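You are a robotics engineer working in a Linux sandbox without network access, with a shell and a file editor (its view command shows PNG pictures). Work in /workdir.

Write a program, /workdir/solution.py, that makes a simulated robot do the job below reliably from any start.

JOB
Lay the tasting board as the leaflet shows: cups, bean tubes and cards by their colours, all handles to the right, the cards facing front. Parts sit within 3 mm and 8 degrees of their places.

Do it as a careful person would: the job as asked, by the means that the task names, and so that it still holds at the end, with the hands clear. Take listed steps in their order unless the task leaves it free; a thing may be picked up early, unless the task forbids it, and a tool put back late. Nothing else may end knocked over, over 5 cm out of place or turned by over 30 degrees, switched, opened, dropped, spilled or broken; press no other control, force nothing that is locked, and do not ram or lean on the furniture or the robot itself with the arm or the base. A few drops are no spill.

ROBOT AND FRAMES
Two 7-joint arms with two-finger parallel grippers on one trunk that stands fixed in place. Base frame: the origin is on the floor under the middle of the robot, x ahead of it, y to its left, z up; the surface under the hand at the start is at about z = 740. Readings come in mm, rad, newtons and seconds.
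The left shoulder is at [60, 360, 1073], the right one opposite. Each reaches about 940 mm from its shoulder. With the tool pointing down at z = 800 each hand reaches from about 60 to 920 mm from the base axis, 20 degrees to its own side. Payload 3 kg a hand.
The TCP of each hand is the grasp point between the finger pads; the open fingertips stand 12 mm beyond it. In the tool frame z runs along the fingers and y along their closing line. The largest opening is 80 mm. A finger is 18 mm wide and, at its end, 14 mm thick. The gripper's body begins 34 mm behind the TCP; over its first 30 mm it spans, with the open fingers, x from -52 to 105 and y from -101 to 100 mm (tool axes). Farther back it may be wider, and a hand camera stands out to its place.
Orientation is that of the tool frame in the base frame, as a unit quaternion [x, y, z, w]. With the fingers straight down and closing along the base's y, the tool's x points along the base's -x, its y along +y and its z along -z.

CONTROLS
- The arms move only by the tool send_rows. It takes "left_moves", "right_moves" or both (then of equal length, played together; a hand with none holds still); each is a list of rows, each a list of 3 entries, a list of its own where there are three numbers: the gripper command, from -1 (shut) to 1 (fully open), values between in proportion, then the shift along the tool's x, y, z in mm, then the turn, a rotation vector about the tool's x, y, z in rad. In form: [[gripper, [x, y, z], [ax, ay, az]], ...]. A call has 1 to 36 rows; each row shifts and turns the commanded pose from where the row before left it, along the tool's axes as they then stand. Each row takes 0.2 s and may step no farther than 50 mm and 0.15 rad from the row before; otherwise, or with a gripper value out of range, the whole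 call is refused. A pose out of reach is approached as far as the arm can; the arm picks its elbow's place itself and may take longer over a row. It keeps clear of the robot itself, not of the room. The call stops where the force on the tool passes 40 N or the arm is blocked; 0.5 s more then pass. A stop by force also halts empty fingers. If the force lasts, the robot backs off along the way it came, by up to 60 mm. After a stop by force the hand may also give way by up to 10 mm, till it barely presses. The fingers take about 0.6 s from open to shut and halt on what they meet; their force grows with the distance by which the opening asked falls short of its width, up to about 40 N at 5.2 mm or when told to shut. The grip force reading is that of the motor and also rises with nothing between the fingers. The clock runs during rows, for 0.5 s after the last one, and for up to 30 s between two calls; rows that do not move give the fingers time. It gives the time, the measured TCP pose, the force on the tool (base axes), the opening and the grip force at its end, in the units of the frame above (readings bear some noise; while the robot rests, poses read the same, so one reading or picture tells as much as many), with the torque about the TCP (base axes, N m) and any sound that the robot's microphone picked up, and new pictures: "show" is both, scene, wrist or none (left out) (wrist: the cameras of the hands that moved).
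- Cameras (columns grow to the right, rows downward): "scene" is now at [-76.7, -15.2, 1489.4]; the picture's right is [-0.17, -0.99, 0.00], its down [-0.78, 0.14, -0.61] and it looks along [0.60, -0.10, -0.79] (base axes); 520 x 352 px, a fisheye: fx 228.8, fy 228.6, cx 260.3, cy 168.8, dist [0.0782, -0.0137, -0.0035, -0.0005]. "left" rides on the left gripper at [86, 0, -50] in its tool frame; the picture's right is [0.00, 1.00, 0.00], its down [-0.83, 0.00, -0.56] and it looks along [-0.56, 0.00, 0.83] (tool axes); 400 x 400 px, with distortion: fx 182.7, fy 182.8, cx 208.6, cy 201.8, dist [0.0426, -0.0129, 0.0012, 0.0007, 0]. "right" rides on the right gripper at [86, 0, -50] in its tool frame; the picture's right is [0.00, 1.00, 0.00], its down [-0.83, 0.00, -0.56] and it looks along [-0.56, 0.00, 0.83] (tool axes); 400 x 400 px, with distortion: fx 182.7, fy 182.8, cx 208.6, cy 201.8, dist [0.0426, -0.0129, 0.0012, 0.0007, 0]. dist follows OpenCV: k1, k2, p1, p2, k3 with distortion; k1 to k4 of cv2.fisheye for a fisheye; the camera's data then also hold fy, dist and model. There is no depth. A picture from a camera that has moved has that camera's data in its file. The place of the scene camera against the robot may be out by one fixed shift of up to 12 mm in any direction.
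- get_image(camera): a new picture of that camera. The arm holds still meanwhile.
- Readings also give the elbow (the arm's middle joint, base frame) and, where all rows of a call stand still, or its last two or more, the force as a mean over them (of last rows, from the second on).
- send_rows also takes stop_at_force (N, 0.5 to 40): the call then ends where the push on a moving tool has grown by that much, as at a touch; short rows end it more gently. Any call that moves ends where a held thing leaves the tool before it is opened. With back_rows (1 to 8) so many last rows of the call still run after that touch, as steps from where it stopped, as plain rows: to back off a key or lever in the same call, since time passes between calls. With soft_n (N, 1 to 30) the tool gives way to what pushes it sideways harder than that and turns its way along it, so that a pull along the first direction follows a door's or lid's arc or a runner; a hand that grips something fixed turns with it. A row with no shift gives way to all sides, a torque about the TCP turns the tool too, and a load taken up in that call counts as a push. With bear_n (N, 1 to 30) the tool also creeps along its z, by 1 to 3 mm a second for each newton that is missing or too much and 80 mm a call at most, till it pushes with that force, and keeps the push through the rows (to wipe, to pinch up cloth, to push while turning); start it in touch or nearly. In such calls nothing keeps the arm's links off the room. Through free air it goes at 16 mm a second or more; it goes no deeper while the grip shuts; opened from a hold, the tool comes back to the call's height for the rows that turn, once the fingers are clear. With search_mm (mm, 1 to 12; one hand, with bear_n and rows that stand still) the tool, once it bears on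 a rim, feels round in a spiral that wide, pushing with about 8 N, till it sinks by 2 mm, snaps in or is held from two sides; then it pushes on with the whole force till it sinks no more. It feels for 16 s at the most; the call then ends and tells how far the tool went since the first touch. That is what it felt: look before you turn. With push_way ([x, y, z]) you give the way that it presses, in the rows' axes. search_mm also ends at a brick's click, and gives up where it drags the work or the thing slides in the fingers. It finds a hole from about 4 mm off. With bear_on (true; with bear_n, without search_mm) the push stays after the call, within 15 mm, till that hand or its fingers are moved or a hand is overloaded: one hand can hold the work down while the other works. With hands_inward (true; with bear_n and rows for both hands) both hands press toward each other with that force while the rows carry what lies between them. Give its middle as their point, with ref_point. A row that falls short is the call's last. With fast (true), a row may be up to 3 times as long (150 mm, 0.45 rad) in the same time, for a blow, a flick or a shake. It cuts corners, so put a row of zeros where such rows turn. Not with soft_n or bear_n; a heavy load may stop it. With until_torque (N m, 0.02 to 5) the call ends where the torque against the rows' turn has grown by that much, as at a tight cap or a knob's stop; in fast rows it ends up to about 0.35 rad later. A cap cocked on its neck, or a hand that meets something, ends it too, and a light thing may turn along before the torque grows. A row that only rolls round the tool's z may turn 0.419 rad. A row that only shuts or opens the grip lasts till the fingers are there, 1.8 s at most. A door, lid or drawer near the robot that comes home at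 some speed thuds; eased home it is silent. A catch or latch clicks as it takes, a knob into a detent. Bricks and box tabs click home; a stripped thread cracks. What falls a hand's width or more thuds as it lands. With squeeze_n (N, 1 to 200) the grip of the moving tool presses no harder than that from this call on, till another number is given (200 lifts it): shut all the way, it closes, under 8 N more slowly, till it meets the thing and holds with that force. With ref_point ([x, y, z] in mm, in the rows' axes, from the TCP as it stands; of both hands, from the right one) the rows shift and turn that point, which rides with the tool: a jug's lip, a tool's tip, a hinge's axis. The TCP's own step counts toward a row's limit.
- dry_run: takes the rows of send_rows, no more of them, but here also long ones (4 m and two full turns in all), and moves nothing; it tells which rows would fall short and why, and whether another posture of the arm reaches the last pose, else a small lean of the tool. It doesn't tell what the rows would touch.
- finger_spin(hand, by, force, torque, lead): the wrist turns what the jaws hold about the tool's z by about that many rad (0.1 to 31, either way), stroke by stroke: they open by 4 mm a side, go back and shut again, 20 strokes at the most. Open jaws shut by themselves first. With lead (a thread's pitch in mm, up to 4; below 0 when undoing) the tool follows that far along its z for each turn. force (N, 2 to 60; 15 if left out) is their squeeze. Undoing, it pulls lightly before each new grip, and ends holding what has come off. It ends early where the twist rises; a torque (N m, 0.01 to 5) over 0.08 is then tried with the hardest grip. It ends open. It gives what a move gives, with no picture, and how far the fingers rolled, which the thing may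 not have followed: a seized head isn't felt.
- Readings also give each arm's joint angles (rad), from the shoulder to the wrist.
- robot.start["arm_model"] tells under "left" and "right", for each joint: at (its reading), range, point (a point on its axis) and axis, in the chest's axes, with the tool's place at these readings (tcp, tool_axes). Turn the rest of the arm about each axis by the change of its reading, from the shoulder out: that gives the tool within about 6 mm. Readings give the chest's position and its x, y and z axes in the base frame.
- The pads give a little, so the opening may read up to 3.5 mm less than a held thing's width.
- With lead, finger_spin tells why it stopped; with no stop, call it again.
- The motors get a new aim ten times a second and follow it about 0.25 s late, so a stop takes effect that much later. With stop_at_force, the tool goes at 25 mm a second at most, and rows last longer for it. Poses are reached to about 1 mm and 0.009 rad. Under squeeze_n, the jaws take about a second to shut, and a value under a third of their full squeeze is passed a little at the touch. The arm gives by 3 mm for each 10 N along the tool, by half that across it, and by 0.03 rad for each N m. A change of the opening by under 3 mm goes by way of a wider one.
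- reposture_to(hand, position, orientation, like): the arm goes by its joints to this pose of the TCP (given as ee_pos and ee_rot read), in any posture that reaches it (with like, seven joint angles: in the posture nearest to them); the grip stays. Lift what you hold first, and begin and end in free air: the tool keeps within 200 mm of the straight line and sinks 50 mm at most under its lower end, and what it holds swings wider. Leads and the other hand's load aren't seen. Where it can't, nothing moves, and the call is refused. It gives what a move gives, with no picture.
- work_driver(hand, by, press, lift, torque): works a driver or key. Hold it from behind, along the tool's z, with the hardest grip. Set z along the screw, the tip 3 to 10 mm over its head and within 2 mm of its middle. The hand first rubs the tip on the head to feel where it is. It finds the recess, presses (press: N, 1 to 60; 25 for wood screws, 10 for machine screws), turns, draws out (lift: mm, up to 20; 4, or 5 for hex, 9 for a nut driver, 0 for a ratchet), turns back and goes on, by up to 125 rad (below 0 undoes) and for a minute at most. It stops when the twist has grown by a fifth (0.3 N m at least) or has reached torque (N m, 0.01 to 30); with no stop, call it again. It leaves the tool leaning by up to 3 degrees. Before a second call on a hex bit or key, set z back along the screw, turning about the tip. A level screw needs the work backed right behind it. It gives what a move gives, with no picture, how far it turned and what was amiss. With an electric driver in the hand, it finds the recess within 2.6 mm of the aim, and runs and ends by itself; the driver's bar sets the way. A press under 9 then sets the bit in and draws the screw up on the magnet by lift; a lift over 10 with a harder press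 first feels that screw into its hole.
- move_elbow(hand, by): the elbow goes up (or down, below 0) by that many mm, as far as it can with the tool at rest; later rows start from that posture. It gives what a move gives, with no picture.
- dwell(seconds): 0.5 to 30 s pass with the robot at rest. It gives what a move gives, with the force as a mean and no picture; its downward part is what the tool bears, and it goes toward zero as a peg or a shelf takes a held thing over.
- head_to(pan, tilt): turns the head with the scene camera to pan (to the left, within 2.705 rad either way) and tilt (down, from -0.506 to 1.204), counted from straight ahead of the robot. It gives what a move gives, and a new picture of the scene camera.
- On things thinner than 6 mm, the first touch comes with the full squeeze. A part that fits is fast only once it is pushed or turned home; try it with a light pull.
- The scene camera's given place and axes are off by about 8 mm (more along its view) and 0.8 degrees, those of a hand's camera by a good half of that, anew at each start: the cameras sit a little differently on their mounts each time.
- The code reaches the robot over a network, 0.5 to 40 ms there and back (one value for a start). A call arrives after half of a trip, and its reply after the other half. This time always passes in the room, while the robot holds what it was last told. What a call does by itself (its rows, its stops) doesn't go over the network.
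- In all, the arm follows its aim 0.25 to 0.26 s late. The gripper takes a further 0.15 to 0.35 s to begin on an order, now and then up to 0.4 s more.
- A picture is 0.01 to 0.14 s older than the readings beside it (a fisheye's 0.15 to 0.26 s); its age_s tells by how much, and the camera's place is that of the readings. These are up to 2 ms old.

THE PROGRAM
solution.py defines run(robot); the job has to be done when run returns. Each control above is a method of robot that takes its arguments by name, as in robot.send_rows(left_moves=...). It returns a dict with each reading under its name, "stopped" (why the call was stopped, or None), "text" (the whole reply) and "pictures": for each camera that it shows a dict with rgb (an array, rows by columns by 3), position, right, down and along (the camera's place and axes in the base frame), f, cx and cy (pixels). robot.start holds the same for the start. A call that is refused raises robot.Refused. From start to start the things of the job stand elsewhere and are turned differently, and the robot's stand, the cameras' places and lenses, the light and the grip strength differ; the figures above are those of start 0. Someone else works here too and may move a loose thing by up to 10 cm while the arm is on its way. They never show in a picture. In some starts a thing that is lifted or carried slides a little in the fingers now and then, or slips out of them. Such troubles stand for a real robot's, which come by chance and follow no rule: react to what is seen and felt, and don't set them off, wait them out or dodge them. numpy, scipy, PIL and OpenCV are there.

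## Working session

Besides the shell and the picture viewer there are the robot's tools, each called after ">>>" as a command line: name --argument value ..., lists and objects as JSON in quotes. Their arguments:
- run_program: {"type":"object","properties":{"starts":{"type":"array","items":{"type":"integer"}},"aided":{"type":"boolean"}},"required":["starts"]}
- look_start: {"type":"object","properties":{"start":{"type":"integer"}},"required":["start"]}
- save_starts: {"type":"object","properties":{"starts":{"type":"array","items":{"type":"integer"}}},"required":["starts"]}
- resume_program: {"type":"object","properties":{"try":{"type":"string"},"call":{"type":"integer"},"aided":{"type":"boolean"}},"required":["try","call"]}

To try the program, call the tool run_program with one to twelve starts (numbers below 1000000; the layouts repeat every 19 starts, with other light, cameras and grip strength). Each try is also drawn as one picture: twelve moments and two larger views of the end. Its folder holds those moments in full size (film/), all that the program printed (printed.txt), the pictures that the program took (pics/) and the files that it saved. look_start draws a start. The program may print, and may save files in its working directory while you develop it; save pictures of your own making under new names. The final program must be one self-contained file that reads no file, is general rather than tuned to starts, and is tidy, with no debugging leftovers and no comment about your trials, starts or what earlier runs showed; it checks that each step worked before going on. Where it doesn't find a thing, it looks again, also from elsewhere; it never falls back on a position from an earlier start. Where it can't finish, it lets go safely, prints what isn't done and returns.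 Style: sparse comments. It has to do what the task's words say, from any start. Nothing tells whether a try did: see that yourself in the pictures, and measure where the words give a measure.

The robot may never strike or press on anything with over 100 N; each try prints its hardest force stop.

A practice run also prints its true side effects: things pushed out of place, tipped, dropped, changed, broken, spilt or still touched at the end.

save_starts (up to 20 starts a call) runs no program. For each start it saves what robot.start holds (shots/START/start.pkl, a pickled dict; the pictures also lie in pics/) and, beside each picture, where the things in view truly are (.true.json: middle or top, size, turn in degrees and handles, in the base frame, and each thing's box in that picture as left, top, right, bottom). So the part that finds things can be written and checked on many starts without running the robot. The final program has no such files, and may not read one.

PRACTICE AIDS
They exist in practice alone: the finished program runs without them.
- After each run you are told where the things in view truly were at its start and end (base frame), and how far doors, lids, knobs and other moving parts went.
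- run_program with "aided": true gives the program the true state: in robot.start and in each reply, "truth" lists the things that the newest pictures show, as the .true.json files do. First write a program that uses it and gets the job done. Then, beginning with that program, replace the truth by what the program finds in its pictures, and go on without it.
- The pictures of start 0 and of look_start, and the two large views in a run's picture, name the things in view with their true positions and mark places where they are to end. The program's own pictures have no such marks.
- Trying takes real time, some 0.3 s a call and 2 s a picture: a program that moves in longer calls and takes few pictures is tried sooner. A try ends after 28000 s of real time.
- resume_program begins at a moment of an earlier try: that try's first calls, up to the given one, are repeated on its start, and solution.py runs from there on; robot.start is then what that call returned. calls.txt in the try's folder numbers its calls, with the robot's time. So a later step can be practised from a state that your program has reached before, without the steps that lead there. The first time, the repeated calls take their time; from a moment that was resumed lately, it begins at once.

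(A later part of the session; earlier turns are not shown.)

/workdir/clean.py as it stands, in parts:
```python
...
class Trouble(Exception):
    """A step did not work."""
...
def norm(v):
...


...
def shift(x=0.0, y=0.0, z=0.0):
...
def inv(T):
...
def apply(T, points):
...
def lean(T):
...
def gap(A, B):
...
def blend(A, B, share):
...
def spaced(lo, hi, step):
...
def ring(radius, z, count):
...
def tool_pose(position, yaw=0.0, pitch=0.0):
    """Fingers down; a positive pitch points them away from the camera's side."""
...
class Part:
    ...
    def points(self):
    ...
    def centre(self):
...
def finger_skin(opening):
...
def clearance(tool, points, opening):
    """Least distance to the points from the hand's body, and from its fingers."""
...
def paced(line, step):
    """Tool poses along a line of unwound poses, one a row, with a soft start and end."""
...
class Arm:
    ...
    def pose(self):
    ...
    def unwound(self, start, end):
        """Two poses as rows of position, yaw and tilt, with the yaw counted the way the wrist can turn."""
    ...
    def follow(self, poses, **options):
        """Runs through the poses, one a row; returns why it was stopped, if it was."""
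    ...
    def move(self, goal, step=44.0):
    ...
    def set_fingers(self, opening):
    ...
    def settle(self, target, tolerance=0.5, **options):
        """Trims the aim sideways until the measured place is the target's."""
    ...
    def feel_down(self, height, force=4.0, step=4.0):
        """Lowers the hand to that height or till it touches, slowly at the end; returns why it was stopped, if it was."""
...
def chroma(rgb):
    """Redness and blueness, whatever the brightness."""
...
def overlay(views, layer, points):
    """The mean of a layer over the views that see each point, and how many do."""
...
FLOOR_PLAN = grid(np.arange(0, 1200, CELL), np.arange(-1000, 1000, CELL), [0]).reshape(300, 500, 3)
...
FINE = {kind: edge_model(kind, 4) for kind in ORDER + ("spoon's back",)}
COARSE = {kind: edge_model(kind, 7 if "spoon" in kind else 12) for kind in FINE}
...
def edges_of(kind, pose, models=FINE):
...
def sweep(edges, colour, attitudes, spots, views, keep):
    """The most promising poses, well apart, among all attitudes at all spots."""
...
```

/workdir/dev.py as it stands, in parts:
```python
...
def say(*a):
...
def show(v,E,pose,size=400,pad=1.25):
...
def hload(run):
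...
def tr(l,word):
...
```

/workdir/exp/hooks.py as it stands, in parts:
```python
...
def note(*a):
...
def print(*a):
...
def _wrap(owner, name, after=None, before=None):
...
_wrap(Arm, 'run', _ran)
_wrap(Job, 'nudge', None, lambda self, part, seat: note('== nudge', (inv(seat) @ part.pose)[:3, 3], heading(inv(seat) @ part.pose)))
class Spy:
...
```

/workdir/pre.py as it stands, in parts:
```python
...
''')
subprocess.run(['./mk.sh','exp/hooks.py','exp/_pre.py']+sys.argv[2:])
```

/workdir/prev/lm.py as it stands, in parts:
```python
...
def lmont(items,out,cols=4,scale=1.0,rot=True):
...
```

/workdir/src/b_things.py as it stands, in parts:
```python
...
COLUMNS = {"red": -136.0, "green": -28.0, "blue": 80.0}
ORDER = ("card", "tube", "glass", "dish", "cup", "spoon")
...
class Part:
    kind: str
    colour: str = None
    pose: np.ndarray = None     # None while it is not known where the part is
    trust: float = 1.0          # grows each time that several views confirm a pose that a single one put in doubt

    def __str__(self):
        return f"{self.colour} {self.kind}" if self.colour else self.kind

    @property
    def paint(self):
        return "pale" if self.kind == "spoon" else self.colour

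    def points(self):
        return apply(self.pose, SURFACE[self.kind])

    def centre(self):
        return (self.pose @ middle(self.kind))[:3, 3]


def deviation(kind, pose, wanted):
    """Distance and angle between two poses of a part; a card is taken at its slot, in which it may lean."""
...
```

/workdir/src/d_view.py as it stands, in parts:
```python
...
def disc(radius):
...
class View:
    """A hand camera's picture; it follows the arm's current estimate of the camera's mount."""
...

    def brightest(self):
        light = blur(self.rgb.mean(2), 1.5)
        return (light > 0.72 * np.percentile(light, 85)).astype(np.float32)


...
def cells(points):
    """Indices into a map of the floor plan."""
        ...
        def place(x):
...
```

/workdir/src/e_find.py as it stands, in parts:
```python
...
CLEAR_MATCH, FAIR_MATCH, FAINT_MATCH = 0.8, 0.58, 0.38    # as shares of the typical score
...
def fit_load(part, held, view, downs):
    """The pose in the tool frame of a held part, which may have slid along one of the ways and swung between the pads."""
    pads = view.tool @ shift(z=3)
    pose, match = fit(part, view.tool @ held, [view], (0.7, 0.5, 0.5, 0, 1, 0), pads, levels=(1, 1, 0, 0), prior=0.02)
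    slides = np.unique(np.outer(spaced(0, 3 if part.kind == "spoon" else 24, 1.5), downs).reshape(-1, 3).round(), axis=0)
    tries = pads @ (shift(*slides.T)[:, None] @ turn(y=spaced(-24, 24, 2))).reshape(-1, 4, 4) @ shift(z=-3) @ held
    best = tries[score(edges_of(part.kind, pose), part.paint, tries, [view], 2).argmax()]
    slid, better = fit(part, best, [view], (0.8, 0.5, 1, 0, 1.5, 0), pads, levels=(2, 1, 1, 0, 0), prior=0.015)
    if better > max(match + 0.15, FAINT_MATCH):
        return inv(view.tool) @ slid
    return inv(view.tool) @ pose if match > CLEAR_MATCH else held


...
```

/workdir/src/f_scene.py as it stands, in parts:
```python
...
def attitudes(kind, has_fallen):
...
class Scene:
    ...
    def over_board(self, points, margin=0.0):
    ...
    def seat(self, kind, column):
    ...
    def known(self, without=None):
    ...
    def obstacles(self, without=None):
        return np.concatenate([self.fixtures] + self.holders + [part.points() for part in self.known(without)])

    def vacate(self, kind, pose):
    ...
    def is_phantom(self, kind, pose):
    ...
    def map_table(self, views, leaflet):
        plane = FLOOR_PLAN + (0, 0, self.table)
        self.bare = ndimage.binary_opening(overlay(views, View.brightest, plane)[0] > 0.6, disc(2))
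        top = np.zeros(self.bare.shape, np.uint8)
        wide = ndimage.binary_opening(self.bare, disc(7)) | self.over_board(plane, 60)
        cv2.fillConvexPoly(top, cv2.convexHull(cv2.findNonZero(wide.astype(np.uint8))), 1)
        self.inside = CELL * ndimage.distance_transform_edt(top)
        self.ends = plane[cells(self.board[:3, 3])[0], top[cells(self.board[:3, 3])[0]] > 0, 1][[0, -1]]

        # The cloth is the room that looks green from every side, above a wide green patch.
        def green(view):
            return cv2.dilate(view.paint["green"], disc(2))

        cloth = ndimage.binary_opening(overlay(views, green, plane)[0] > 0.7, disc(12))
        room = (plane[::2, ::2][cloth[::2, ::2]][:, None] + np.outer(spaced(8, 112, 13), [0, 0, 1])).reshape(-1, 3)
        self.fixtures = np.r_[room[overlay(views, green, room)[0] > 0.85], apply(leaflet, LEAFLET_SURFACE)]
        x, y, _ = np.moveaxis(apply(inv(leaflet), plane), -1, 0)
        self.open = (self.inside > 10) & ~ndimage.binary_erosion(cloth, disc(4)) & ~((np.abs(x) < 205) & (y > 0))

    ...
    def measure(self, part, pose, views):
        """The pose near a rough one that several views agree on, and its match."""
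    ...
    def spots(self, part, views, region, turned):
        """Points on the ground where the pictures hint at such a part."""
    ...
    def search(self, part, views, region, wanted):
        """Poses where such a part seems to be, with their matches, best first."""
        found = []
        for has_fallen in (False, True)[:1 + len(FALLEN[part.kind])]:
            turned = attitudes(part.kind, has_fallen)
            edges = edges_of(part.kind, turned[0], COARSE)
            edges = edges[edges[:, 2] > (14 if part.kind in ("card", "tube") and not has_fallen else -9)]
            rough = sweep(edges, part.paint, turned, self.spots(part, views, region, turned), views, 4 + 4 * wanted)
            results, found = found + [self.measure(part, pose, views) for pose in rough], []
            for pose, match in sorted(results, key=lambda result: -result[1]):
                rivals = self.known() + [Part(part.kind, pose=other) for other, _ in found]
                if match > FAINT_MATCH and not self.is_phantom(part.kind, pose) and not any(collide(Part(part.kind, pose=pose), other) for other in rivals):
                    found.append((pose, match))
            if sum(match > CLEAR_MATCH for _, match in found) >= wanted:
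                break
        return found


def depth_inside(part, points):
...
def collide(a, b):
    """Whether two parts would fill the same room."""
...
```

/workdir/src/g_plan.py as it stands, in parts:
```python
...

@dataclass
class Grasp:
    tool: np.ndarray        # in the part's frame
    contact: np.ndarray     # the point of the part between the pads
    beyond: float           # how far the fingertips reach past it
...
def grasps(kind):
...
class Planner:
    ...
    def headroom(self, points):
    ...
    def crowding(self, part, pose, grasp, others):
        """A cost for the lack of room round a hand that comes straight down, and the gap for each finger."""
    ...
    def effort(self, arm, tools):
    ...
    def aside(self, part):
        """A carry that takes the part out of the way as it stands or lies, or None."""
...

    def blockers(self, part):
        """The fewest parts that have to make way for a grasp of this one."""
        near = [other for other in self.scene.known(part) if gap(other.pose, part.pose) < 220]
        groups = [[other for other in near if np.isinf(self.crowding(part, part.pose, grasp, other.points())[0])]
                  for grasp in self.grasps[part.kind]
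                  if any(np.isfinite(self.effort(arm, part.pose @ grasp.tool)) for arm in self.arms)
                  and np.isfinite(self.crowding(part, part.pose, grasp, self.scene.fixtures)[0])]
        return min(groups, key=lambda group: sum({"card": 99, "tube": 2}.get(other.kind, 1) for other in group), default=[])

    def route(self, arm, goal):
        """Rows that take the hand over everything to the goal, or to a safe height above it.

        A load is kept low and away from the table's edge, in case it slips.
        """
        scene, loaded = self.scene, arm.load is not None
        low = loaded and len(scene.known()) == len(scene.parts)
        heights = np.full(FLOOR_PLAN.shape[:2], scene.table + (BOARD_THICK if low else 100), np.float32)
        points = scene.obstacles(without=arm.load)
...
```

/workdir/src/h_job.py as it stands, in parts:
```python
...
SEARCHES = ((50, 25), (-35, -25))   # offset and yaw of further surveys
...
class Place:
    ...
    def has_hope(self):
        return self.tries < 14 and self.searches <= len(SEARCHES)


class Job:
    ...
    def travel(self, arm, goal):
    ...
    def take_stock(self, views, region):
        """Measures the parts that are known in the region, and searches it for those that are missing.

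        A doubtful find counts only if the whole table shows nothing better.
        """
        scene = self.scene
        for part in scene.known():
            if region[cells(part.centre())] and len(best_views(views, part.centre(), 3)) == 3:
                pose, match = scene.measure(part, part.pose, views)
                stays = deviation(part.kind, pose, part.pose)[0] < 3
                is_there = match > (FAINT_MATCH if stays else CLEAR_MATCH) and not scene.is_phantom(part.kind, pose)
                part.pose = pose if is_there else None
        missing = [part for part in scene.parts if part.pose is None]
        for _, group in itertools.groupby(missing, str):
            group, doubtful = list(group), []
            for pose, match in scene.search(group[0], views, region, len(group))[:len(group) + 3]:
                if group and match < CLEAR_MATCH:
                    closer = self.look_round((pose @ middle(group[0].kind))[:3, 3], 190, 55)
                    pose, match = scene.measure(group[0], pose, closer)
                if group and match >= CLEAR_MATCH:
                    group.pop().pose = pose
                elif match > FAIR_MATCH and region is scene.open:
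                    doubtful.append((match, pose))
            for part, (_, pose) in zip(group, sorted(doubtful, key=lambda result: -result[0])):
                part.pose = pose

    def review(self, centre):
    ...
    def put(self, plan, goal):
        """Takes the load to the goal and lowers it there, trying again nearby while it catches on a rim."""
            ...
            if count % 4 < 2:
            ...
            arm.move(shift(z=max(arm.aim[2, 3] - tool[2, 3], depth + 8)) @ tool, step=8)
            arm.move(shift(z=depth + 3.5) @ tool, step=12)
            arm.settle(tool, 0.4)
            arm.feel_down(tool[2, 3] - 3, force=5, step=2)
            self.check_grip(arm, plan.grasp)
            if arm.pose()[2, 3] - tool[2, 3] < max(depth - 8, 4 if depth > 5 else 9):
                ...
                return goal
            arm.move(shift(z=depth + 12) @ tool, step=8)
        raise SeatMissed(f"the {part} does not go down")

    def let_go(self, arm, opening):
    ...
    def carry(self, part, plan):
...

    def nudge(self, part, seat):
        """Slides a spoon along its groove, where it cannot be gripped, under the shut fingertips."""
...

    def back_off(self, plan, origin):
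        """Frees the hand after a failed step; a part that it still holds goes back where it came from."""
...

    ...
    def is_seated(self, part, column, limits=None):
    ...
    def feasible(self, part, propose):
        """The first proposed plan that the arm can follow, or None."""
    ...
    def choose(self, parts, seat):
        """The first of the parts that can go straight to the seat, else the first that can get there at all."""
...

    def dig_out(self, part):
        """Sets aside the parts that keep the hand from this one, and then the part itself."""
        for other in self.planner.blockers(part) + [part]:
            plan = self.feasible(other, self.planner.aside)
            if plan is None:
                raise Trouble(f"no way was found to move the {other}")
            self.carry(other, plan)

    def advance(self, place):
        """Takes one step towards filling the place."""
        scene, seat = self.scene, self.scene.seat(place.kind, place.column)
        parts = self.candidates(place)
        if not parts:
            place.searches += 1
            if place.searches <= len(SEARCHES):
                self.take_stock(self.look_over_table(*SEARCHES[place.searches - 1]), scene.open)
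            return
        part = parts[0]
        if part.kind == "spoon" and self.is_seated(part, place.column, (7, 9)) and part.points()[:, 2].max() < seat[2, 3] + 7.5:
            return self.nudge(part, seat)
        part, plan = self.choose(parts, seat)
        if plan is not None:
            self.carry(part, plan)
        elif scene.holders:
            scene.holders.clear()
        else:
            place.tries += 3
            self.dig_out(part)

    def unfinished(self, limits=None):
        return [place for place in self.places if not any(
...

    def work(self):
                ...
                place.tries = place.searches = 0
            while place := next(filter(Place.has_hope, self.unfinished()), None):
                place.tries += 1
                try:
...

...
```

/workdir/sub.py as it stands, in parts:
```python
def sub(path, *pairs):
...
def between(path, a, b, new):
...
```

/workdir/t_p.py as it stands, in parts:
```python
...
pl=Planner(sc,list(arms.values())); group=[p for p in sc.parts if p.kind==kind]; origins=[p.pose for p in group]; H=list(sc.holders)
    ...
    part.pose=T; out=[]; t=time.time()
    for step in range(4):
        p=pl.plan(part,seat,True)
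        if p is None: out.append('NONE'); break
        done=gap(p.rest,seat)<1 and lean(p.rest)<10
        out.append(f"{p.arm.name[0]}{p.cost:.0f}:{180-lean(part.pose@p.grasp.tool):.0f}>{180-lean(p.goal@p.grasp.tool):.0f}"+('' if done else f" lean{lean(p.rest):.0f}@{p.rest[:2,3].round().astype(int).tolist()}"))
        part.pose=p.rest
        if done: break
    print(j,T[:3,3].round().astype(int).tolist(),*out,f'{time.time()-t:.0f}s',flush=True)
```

```bash
cd /workdir; export OMP_NUM_THREADS=1; grep -nE "red tube|^== DIG" runs/032_start41/trace.txt | sed -n 30,62p | cut -c1-150; cat > t_v3.py <<'E'
from dev import *
L,arms,sc=hload('032_start41')
vs=[L[i]['view'] for i in range(227,232)]; l=L[231]; sc.board=l['board']
for p,(k,c,T) in zip(sc.parts,l['parts']): p.pose=T
part=[p for p in sc.parts if str(p)=='red tube'][0]; seat=sc.seat('tube','red')
T,m=sc.measure(part,seat,vs); say(T[:3,3],lean(T),m*100,Part('tube',pose=T).centre(),tr(l,'red bean'))
say([(str(o),depth_inside(o,Part('tube',pose=T).points()),depth_inside(Part('tube',pose=T),o.points())) for o in sc.known() if norm(o.centre()-T[:3,3])<90])
items=[(str(i),show(v,FINE['tube'],T,pad=2.2)) for i,v in enumerate(vs)]
m=np.dstack([sc.bare*200,sc.open*100,sc.bare*200]).astype(np.uint8); items.append(('map',cv2.resize(m,(400,400))))
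items.append(('s',L[16]['pic']['rgb'])); items.append(('s',L[20]['pic']['rgb']))
lmont(items,'v/m.png',4,0.9)
E
python t_v3.py
```

```text
211:== DIG glass ['red tube']
212:== plan 414 red tube left contact [0.0, 0.0, 73.0] tilt 15.0 15.0 cost 1.3 HALT [612.0, 396.0, 740.2] 0.0 shun 1 took 5.4 real 726
213:   sight 119 red tube m 49 d [0.5, 0.0]
216:  measure 124 red tube 80 [625.4, 216.6, 746.2] d [0.1, 0.0]
220:!! the red tube may not be where it should be
312:  measure 172 red tube 82 [624.2, 217.4, 747.7] d [6.1, 9.9]
325:== plan 662 red tube left contact [0.0, 0.0, 73.0] tilt 8.2 15.0 cost 1.5 seat [625.5, 216.4, 746.2] 0.0 shun 1 took 5.8 real 1102
326:   sight 173 red tube m 80 d [0.5, 0.0]
328:   sight 174 red tube m 53 d [0.1, 0.1]
332:   sight 176 red tube m 25 d [0.4, 0.0]
335:  measure 181 red tube 79 [624.2, 217.1, 748.4] d [6.6, 9.9]
344:  search red tube [] 1 s
346:!! the red tube may not be where it should be
355:  search red tube [] 1 s
367:  search red tube [] 1 s
368:== DIG glass ['red cup']
389:  search red tube [] 1 s
405:  search red tube [] 1 s
419:  search red tube [] 1 s
434:  search red tube [] 1 s
449:  search red tube [] 1 s
464:  search red tube [] 1 s
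479:  search red tube [] 1 s
494:  search red tube [] 1 s
509:  search red tube [] 1 s
[623.2, 217.7, 748.2] 9.4 69.3 [629.2, 214.0, 790.6] [('red bean tube', [630.0, 215.0, 790.0], 12.0, 9)]
[('red card', 0.0, np.float64(-32.57993952871095)), ('glass', np.float64(1.1124631248471317), np.float64(1.4341805346734784)), ('glass', np.float64(-19.06800145714087), np.float64(-19.208261352591546))]
```

View /workdir/v/m.png

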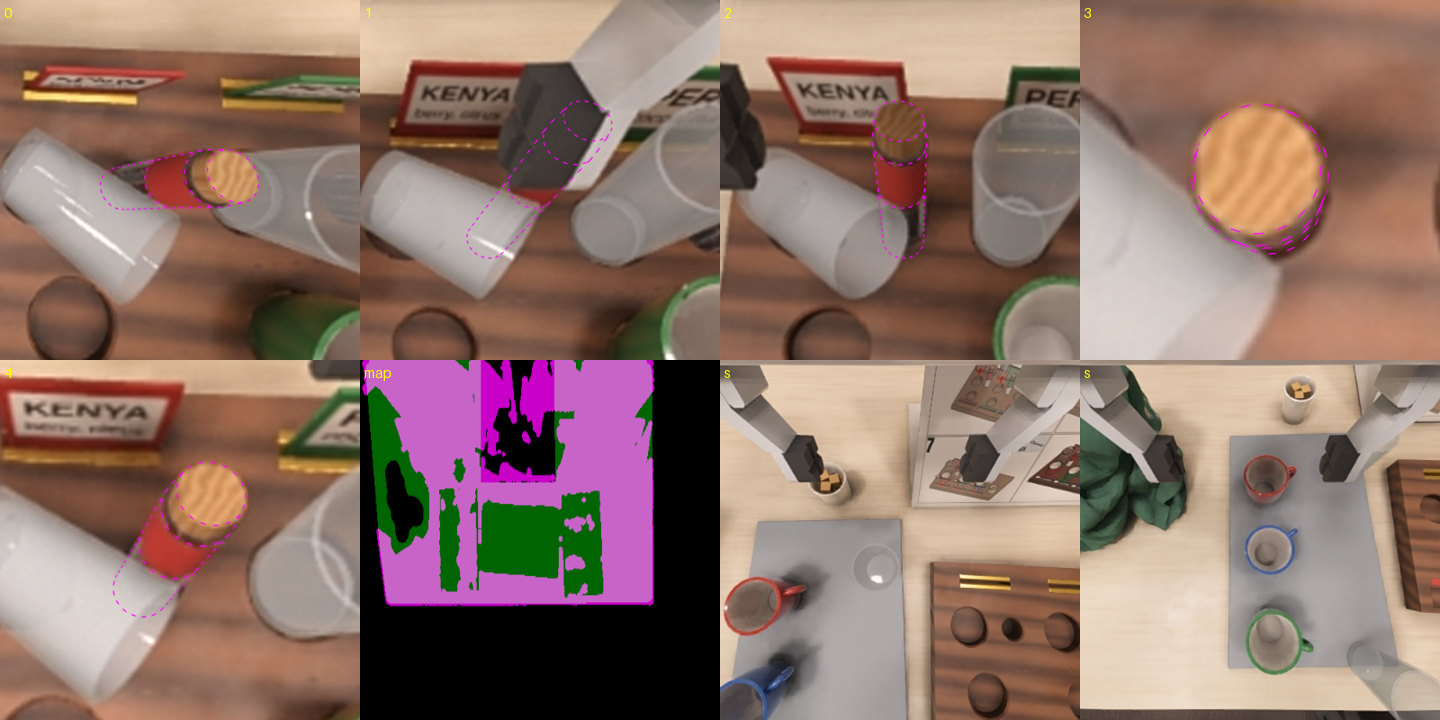

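```bash
cd /workdir; export OMP_NUM_THREADS=1; cat > t_v3.py <<'E'
from dev import *
L,arms,sc=hload('032_start41')
vs=[L[i]['view'] for i in range(227,232)]; l=L[231]; sc.board=l['board']
for p,(k,c,T) in zip(sc.parts,l['parts']): p.pose=T
part=[p for p in sc.parts if str(p)=='red tube'][0]; seat=sc.seat('tube','red')
region=norm(FLOOR_PLAN[...,:2]-seat[:2,3])<190; turned=attitudes('tube',False)
sp=sc.spots(part,vs,region,turned); say(len(sp),np.sort(norm(sp-seat[:3,3]))[:3])
E=edges_of('tube',turned[0],COARSE); E=E[E[:,2]>14]
for T in sweep(E,'red',turned,sp,vs,8):
    P,m=sc.measure(part,T,vs); say(T[:3,3],'->',P[:3,3],lean(P),m*100)
E
python t_v3.py; cat > t_v4.py <<'E'
from dev import *
items=[]
for run in ['032_start41','032_start38','032_start44','032_start43','032_start49','026_start33','026_start35','026_start25']:
    L,arms,sc=hload(run); vs=[l['view'] for l in L[:36] if l['tag'] in('<listcomp>','look_over_table','find_board')]
    plane=FLOOR_PLAN+(0,0,sc.table)
    w=overlay(vs,lambda v:(chroma(v.rgb)-v.arm.white).astype(np.float32)@np.float32([1,-1]),plane)[0]
    ref=np.median(w[sc.bare&(sc.inside>20)]); say(run,len(vs),ref*100)
    im=np.dstack([np.clip(128+(w-ref)*500,0,255)]*3); im[...,0]*=sc.bare
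    items.append((run,im[50:260,80:420]))
lmont(items,'v/m.png',4,0.9)
E
python t_v4.py
```

```text
1012 [0.0, 18.1, 18.2]
[548.0, 100.0, 764.2] -> [546.8, 101.4, 764.2] 0.0 4.9
[684.0, 224.0, 764.2] -> [684.3, 223.5, 761.9] 0.0 6.3
[448.0, 152.0, 740.2] -> [447.1, 152.3, 742.6] 0.0 8.2
[632.0, 212.0, 764.2] -> [631.5, 212.8, 759.7] 0.0 16.0
[684.0, 256.0, 764.2] -> [682.4, 255.6, 765.3] 0.0 5.1
[556.0, 72.0, 764.2] -> [556.3, 73.5, 763.5] 0.0 8.2
[528.0, 100.0, 764.2] -> [526.8, 99.8, 764.2] 0.0 4.7
[572.0, 96.0, 764.2] -> [572.6, 94.6, 763.5] 0.0 2.1
032_start41 30 10.7
032_start38 30 16.5
032_start44 30 13.8
032_start43 30 18.1
032_start49 30 13.4
026_start33 30 14.2
026_start35 30 12.8
026_start25 30 12.8
```

View /workdir/v/m.png

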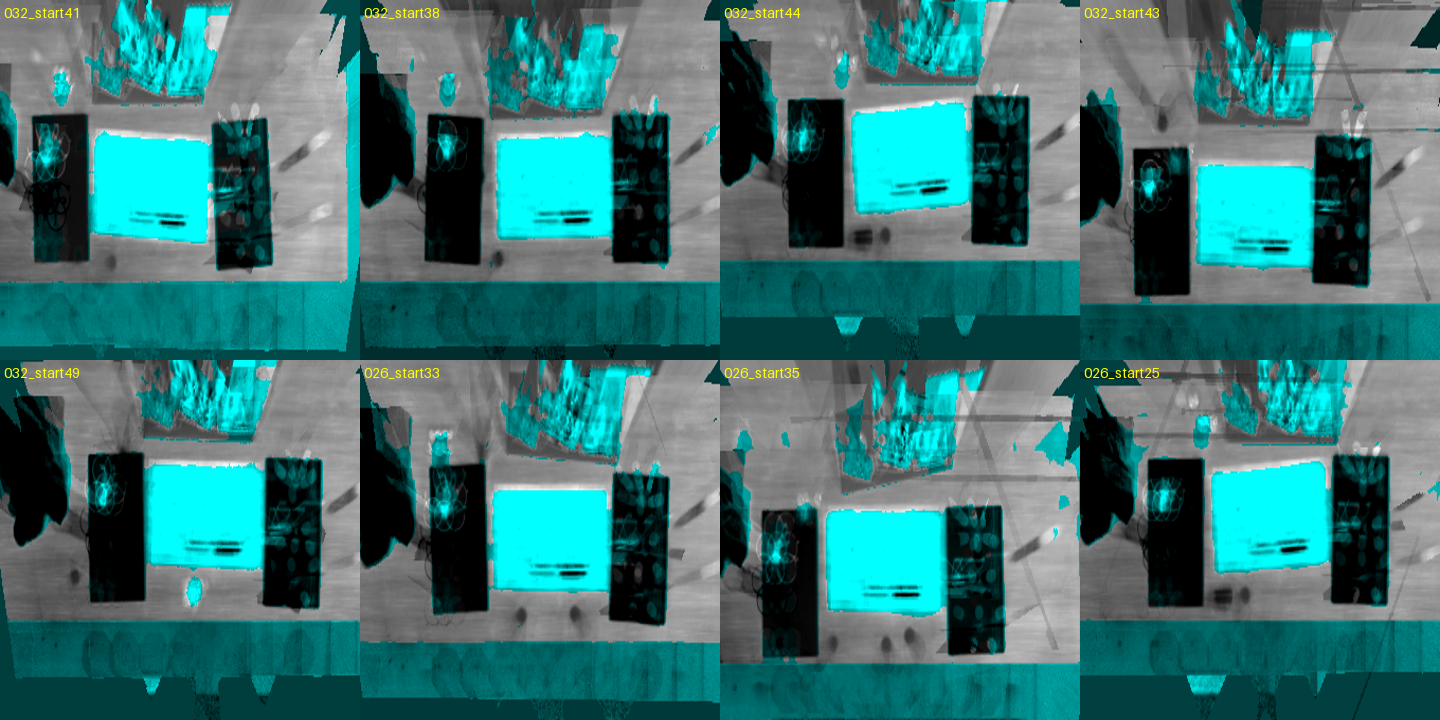

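```bash
cd /workdir; export OMP_NUM_THREADS=1; cat > e1.py <<'E'
from sub import *
sub('src/d_view.py','''    def brightest(self):''','''    def warmth(self):
        return (chroma(self.rgb) - self.arm.white).astype(np.float32) @ np.float32([1, -1])

    def brightest(self):''')
sub('src/f_scene.py','''        self.bare = ndimage.binary_opening(overlay(views, View.brightest, plane)[0] > 0.6, disc(2))
        top = np.zeros(self.bare.shape, np.uint8)
        wide = ndimage.binary_opening(self.bare, disc(7)) | self.over_board(plane, 60)
        cv2.fillConvexPoly(top, cv2.convexHull(cv2.findNonZero(wide.astype(np.uint8))), 1)
''','''        bright, warmth = overlay(views, View.brightest, plane)[0] > 0.6, overlay(views, View.warmth, plane)[0]
        wide = ndimage.binary_opening(bright, disc(7)) | self.over_board(plane, 60)
        self.bare = ndimage.binary_opening(bright & (warmth > np.median(warmth[wide]) - 0.16), disc(2))
        top = np.zeros(self.bare.shape, np.uint8)
        cv2.fillConvexPoly(top, cv2.convexHull(cv2.findNonZero(wide.astype(np.uint8))), 1)
''',
'''        return np.concatenate([self.fixtures] + self.holders + [part.points() for part in self.known(without)])
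''','''        lost = [part.last_seen for part in self.parts if part.pose is None and part.last_seen is not None]
        return np.concatenate([self.fixtures] + self.holders + lost + [part.points() for part in self.known(without)])
''',
'''            results, found = found''','''            rough += [seat for seat in (self.seat(part.kind, column) for column in COLUMNS)
                      if not has_fallen and region[cells(seat[:3, 3])] and part.last_seen is not None]
            results, found = found''',
'''                if match > FAINT_MATCH and not self.is_phantom(part.kind, pose) and not any(collide(Part(part.kind, pose=pose), other) for other in rivals):
''','''                is_taken = any(collide(Part(part.kind, pose=pose), other) for other in rivals)
                if match > FAINT_MATCH and not is_taken and not self.is_phantom(part.kind, pose):
''')
sub('src/b_things.py','''    pose: np.ndarray = None     # None while it is not known where the part is
    trust: float = 1.0          # grows''','''    pose: np.ndarray = None         # None while it is not known where the part is
    last_seen: np.ndarray = None    # the room that it then filled last, which the hands keep out of
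    trust: float = 1.0              # grows''')
sub('src/e_find.py','3 if part.kind == "spoon" else 24, 1.5','3 if part.kind == "spoon" else 30, 1.5')
between('src/g_plan.py','    def blockers(','    def route(','''    def handy(self, part, pose):
        """The grasps that an arm could make in that pose if the other parts were not there."""
        options = self.grasps[part.kind]
        efforts = np.min([self.effort(arm, pose @ np.array([g.tool for g in options])) for arm in self.arms], 0)
        return [grasp for grasp, effort in zip(options, efforts)
                if effort < 6 and np.isfinite(self.crowding(part, pose, grasp, self.scene.fixtures)[0])]

    def blockers(self, part):
        """The fewest parts that have to make way for a grasp of this one."""
        near = [other for other in self.scene.known(part) if gap(other.pose, part.pose) < 220]
        groups = [[other for other in near if np.isinf(self.crowding(part, part.pose, grasp, other.points())[0])]
                  for grasp in self.handy(part, part.pose)]
        return min(groups, key=lambda group: sum({"card": 99, "tube": 2}.get(other.kind, 1) for other in group), default=[])

    def press(self, part, goal):
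        """The arm and tool pose with which shut fingertips can draw a flat part to the goal, or None."""
        others, options = self.scene.obstacles(without=part), []
        for (rank, point), yaw, arm in itertools.product(enumerate(PRESS_POINTS[part.kind]), (90, 270, 0, 180), self.arms):
            top = apply(part.pose, np.array([point]))[0] + (0, 0, 13.3)
            tool = tool_pose(top, np.degrees(np.arctan2(part.pose[1, 0], part.pose[0, 0])) + yaw)
            way = np.array([blend(part.pose, goal, share) @ inv(part.pose) @ tool for share in (0, 0.5, 1)])
            if min(min(clearance(T, others, 0)) for T in way) > 2 and self.headroom(apply(way, finger_skin(4)).reshape(-1, 3)).min() > -1:
                options.append((self.effort(arm, way).max() + rank + (yaw % 180 == 0), arm, tool))
        cost, *best = min(options, key=lambda option: option[0], default=[np.inf])
        return best if np.isfinite(cost) else None

    def open_ground(self, part):
        """The nearest pose to which a flat part can be drawn and where it can be gripped, or None."""
        if part.kind not in PRESS_POINTS or np.ptp(part.points()[:, 2]) > 30:
            return None
        others = self.scene.obstacles(without=part)
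        tree = cKDTree(others)
        for way in np.concatenate([ring(distance, 0, 16) for distance in (20, 40, 65, 100)]):
            path = apply(shift(*np.outer(spaced(0, 1, 0.1), way).T), part.points())
            snags = (self.headroom(path.reshape(-1, 3)).reshape(path.shape[:2]) < -2).sum(1) + (tree.query(path)[0] < 4).sum(1)
            goal = shift(*way) @ part.pose
            if (snags.max() <= snags[0] and self.scene.inside[cells(path[-1])].min() > 12 and self.press(part, goal)
                    and any(self.crowding(part, goal, grasp, others)[0] < 1 for grasp in self.handy(part, goal))):
                return goal
        return None

''')
sub('src/g_plan.py','''

@dataclass
class Grasp:''','''
PRESS_POINTS = {"spoon": ((2, 0, 2.7), (28, 0, 2.7)), "card": ((0, 0, 31), (0, 0, 15), (0, 0, 47))}


@dataclass
class Grasp:''')
between('src/h_job.py','    def nudge(','    def back_off(','''    def slide(self, part, goal):
        """Draws a flat part that cannot be gripped along under the shut fingertips."""
        arm, tool = self.planner.press(part, goal)
        self.travel(arm, shift(z=70) @ tool)
        arm.set_fingers(0)
        try:
            arm.move(shift(z=14) @ tool, step=20)
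            arm.settle(tool)
            arm.feel_down(tool[2, 3] - 4, step=2)
            if abs(arm.pose()[2, 3] - tool[2, 3]) < 5:
                end = goal @ inv(part.pose) @ arm.pose()
                end[2, 3] = arm.aim[2, 3]
                arm.follow(paced(arm.unwound(arm.aim, end), max(gap(goal, part.pose) / 15, 1)), bear_n=4)
                arm.settle(end, 0.4, bear_n=4)
                part.pose = goal
            else:
                self.planner.blocked.append(tool)
        finally:
            self.let_go(arm, 0)
        self.review(part.centre())

''')
between('src/h_job.py','    def dig_out(','    def advance(','''    def dig_out(self, part):
        """Sets aside the parts that keep the hand from this one, and then the part itself."""
        self.scene.holders.clear()
        for _ in range(5):
            other = (self.planner.blockers(part) + [part])[0]
            plan = self.feasible(other, self.planner.aside)
            if plan is None:
                raise Trouble(f"no way was found to move the {other}")
            try:
                self.carry(other, plan)
            except Trouble as why:
                print(why)
            if part.pose is None or other is part and gap(part.pose, plan.goal) < 60:
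                return

''')
between('src/h_job.py','        part = parts[0]\n        if part.kind == "spoon"','    def unfinished(','''        part = parts[0]
        is_in_groove = part.kind == "spoon" and self.is_seated(part, place.column, (7, 9)) and part.points()[:, 2].max() < seat[2, 3] + 7.5
        if is_in_groove and self.planner.press(part, seat):
            return self.slide(part, seat)
        part, plan = self.choose(parts, seat)
        if plan is not None:
            return self.carry(part, plan)
        place.tries += 3
        goal = self.planner.open_ground(part)
        return self.dig_out(part) if goal is None else self.slide(part, goal)

''')
sub('src/h_job.py','''            while place := next(filter(Place.has_hope, self.unfinished()), None):
''','''            while place := min(filter(Place.has_hope, self.unfinished()), key=Place.rank, default=None):
''',
'''        return self.tries < 14 and self.searches <= len(SEARCHES)
''','''        return self.tries < 18 and self.searches <= len(SEARCHES)

    def rank(self):
        """Within a step of the leaflet, a place that gives trouble waits for the others."""
        return ORDER.index(self.kind), self.tries // 4
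''',
'''                stays = deviation(part.kind, pose, part.pose)[0] < 3
                is_there = match > (FAINT_MATCH if stays else CLEAR_MATCH) and not scene.is_phantom(part.kind, pose)
                part.pose = pose if is_there else None
''','''                needed = np.interp(deviation(part.kind, pose, part.pose)[0], (3, 3.1, 12), (FAINT_MATCH, FAIR_MATCH, CLEAR_MATCH))
                is_there = match > needed and not scene.is_phantom(part.kind, pose)
                part.last_seen, part.pose = part.points(), pose if is_there else None
''',
'''            arm.move(shift(z=depth + 3.5) @ tool, step=12)
            arm.settle(tool, 0.4)
            arm.feel_down(tool[2, 3] - 3, force=5, step=2)
''','''            if not arm.feel_down(tool[2, 3] + depth + 3.5, force=8, step=5):
                arm.settle(tool, 0.4)
                arm.feel_down(tool[2, 3] - 3, force=5, step=2)
''',
'''            arm.move(shift(z=depth + 12) @ tool, step=8)
''','''            arm.move(shift(z=12) @ arm.aim, step=8)
''')
sub('exp/hooks.py',"""_wrap(Job, 'nudge', None, lambda self, part, seat: note('== nudge', (inv(seat)""","""_wrap(Job, 'slide', None, lambda self, part, seat: note('== nudge', str(part), part.pose[:3, 3], (inv(seat)""")
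sub('t_p.py',"""        if p is None: out.append('NONE'); break
""","""        if p is None:
            g=pl.open_ground(part)
            if g is not None: out.append(f'slide{gap(g,part.pose):.0f}'); part.pose=g; continue
            sc.holders=[]; b=pl.blockers(part); out.append('dig'+str([str(o) for o in b])); keep=[o.pose for o in b]; ok=True
            for o in b+[part]:
                a=pl.aside(o)
                if a is None: ok=False; break
                o.pose=a.rest
            for o,T_ in zip(b,keep): o.pose=T_
            if not ok: out.append('NONE'); break
            continue
""","range(4):","range(6):")
E
python e1.py; ./mk.sh; (python t_p.py 032_start38 spoon 24 1 > o1.txt 2>&1 &) ; python t_p.py 032_start44 card 24 1 > o2.txt 2>&1; sleep 30; cat o1.txt o2.txt | cut -c1-200
```

```text
1819 solution.py
1 [711, -423, 754] r3:0>0 lean180@[616, -540] r9:25>62 lean0@[620, -536] r4:0>6 0s
1 [533, -95, 770] dig['blue cup'] r2:0>0 lean180@[436, -8] l9:25>62 lean0@[436, -8] r2:0>6 2s
1 [664, -366, 754] r3:0>0 lean180@[716, -536] r9:25>62 lean0@[716, -536] r4:0>6 0s
1 [649, -341, 754] r4:25>62 lean0@[440, -196] r3:0>6 0s
0 [514, 0, 770] slide100 l3:0>0 lean180@[436, 40] l9:25>62 lean0@[436, -36] l2:0>6 2s
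1 [705, -359, 754] dig[] r7:25>62 lean0@[676, -536] r4:0>6 1s
2 [471, -356, 754] dig[] r3:0>0 lean180@[440, -224] r9:25>62 lean0@[440, -220] r3:0>6 1s
0 [587, -415, 754] dig[] r2:0>0 lean180@[620, -536] r9:25>62 lean0@[620, -536] r4:0>6 1s
1 [585, -279, 754] dig[] r9:25>62 lean0@[440, -196] r3:0>6 1s
1 [528, -59, 770] slide65 l4:25>62 lean0@[436, -48] r2:0>6 1s
2 [486, -438, 754] r4:25>62 lean0@[528, -536] r3:0>6 0s
1 [689, -424, 754] slide20 r3:0>0 lean180@[648, -536] r4:25>62 lean0@[648, -536] r4:0>6 0s
1 [626, -350, 754] r3:0>0 lean180@[620, -536] r4:25>62 lean0@[620, -536] r4:0>6 0s
1 [497, -28, 770] r5:25>62 lean0@[436, -36] r2:0>6 0s
2 [471, -197, 746] dig[] NONE 1s
1 [561, -179, 770] dig['blue cup'] r4:25>62 lean0@[608, -540] r4:0>6 1s
2 [462, -207, 746] slide40 r3:0>0 lean180@[436, -180] r9:25>62 lean0@[436, -176] r2:0>6 1s
2 [480, -436, 754] r3:0>0 lean180@[528, -536] r4:25>62 lean0@[528, -536] r3:0>6 0s
0 [584, -382, 754] dig[] r6:25>62 lean0@[620, -536] r4:0>6 1s
2 [482, -389, 754] r6:0>0 lean180@[456, -544] r9:25>62 lean0@[528, -536] r3:0>6 0s
2 [545, -444, 754] r6:0>0 lean180@[536, -536] r4:25>62 lean0@[536, -536] r3:0>6 0s
0 [581, -425, 754] r4:0>0 lean180@[620, -536] r9:25>62 lean0@[620, -536] r4:0>6 0s
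0 [568, -420, 754] r5:25>62 lean0@[536, -536] r4:0>6 0s
1 [621, -240, 770] slide40 r5:25>62 lean0@[440, -196] r3:0>6 1s
1 [720, -136, 765] r3:0>0 lean90@[670, -198] r5:30>60 0s
0 [697, -33, 765] r4:0>0 lean90@[596, -82] l4:55>35 0s
0 [651, -127, 765] r4:0>0 lean90@[596, -82] l4:55>35 0s
0 [702, 75, 765] r4:0>0 lean90@[596, -82] l4:55>35 0s
2 [703, -199, 765] r3:0>0 lean90@[702, -196] r6:30>60 0s
2 [675, -142, 765] r4:0>0 lean90@[670, -198] r5:30>60 0s
0 [720, 70, 765] r4:0>0 lean90@[599, -122] l4:55>35 0s
2 [673, -117, 765] r3:0>0 lean90@[670, -198] r5:30>60 0s
1 [674, -79, 765] r4:0>0 lean90@[670, -198] r6:30>60 0s
1 [688, -26, 765] r4:0>0 lean90@[702, -196] r6:30>60 0s
2 [671, -162, 765] r4:0>0 lean90@[670, -198] r5:30>60 0s
2 [692, -145, 765] r3:0>0 lean90@[702, -196] r6:30>60 0s
1 [722, -58, 765] r4:0>0 lean90@[599, -122] r4:50>40 0s
1 [703, -207, 765] r3:0>0 lean90@[702, -196] r6:30>60 0s
1 [701, -107, 765] r4:0>0 lean90@[599, -122] r4:50>40 0s
1 [694, -145, 765] r4:0>0 lean90@[599, -122] r4:50>40 0s
2 [700, -96, 765] r4:0>0 lean90@[702, -196] r6:30>60 0s
0 [703, -62, 765] r4:0>0 lean90@[596, -82] l4:55>35 0s
1 [694, -151, 765] r4:0>0 lean90@[599, -122] r4:50>40 0s
2 [653, -180, 765] r3:0>0 lean90@[601, -162] r4:50>40 0s
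1 [728, -318, 749] dig['red tube', 'blue tube'] r3:0>0 lean90@[670, -198] r5:30>60 2s
0 [582, -114, 765] r4:0>0 lean90@[599, -122] l4:55>35 0s
1 [723, -334, 749] r4:0>0 lean90@[702, -196] r6:30>60 0s
2 [649, -167, 765] r4:0>0 lean90@[601, -162] r4:50>40 0s
```

```bash
cd /workdir && ls && cat mk.sh && wc -l src/* && df -h . | tail -1 && ls runs | tail -20
```

```text
clean.py
close.pkl
dev.py
e1.py
ev.py
exp
inst.pkl
inst_s.pkl
lm.py
mk.sh
mont.py
o1.txt
o2.txt
old
pics
plot.py
pre.py
prev
runs
shots
solution.py
sp.pkl
spoonfits.pkl
spoons.pkl
src
start0
stops.txt
sub.py
t_b.py
t_c.py
t_f.py
t_f2.py
t_g.py
t_h.py
t_inst.py
t_inst2.py
t_l.py
t_l2.py
t_m.py
t_o.py
t_o2.py
t_p.py
t_p2.py
t_q.py
t_q2.py
t_s.py
t_s2.py
t_sp.py
t_u.py
t_u2.py
t_u3.py
t_u4.py
t_u5.py
t_v.py
t_v2.py
t_v3.py
t_v4.py
t_w.py
t_x.py
t_y.py
t_y2.py
t_z.py
trace.txt
v
#!/bin/bash
# mk.sh [extra files]: builds solution.py (and clean.py for the offline tools)
cd /workdir && cat src/*.py > clean.py && cat src/*.py "$@" > solution.py && python -c "import solution" && wc -l solution.py
  126 src/a_head.py
  115 src/b_things.py
  188 src/c_arm.py
  211 src/d_view.py
  228 src/e_find.py
  230 src/f_scene.py
  302 src/g_plan.py
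  419 src/h_job.py
 1819 total
/dev/vda        252G  6.2G   76G   8% /
026_start30
026_start32
026_start33
026_start35
027_start30
028_start30
029_start30
030_start30
031_start27
031_start32
031_start33
031_start35
032_start34
032_start37
032_start38
032_start39
032_start41
032_start43
032_start44
032_start49
```

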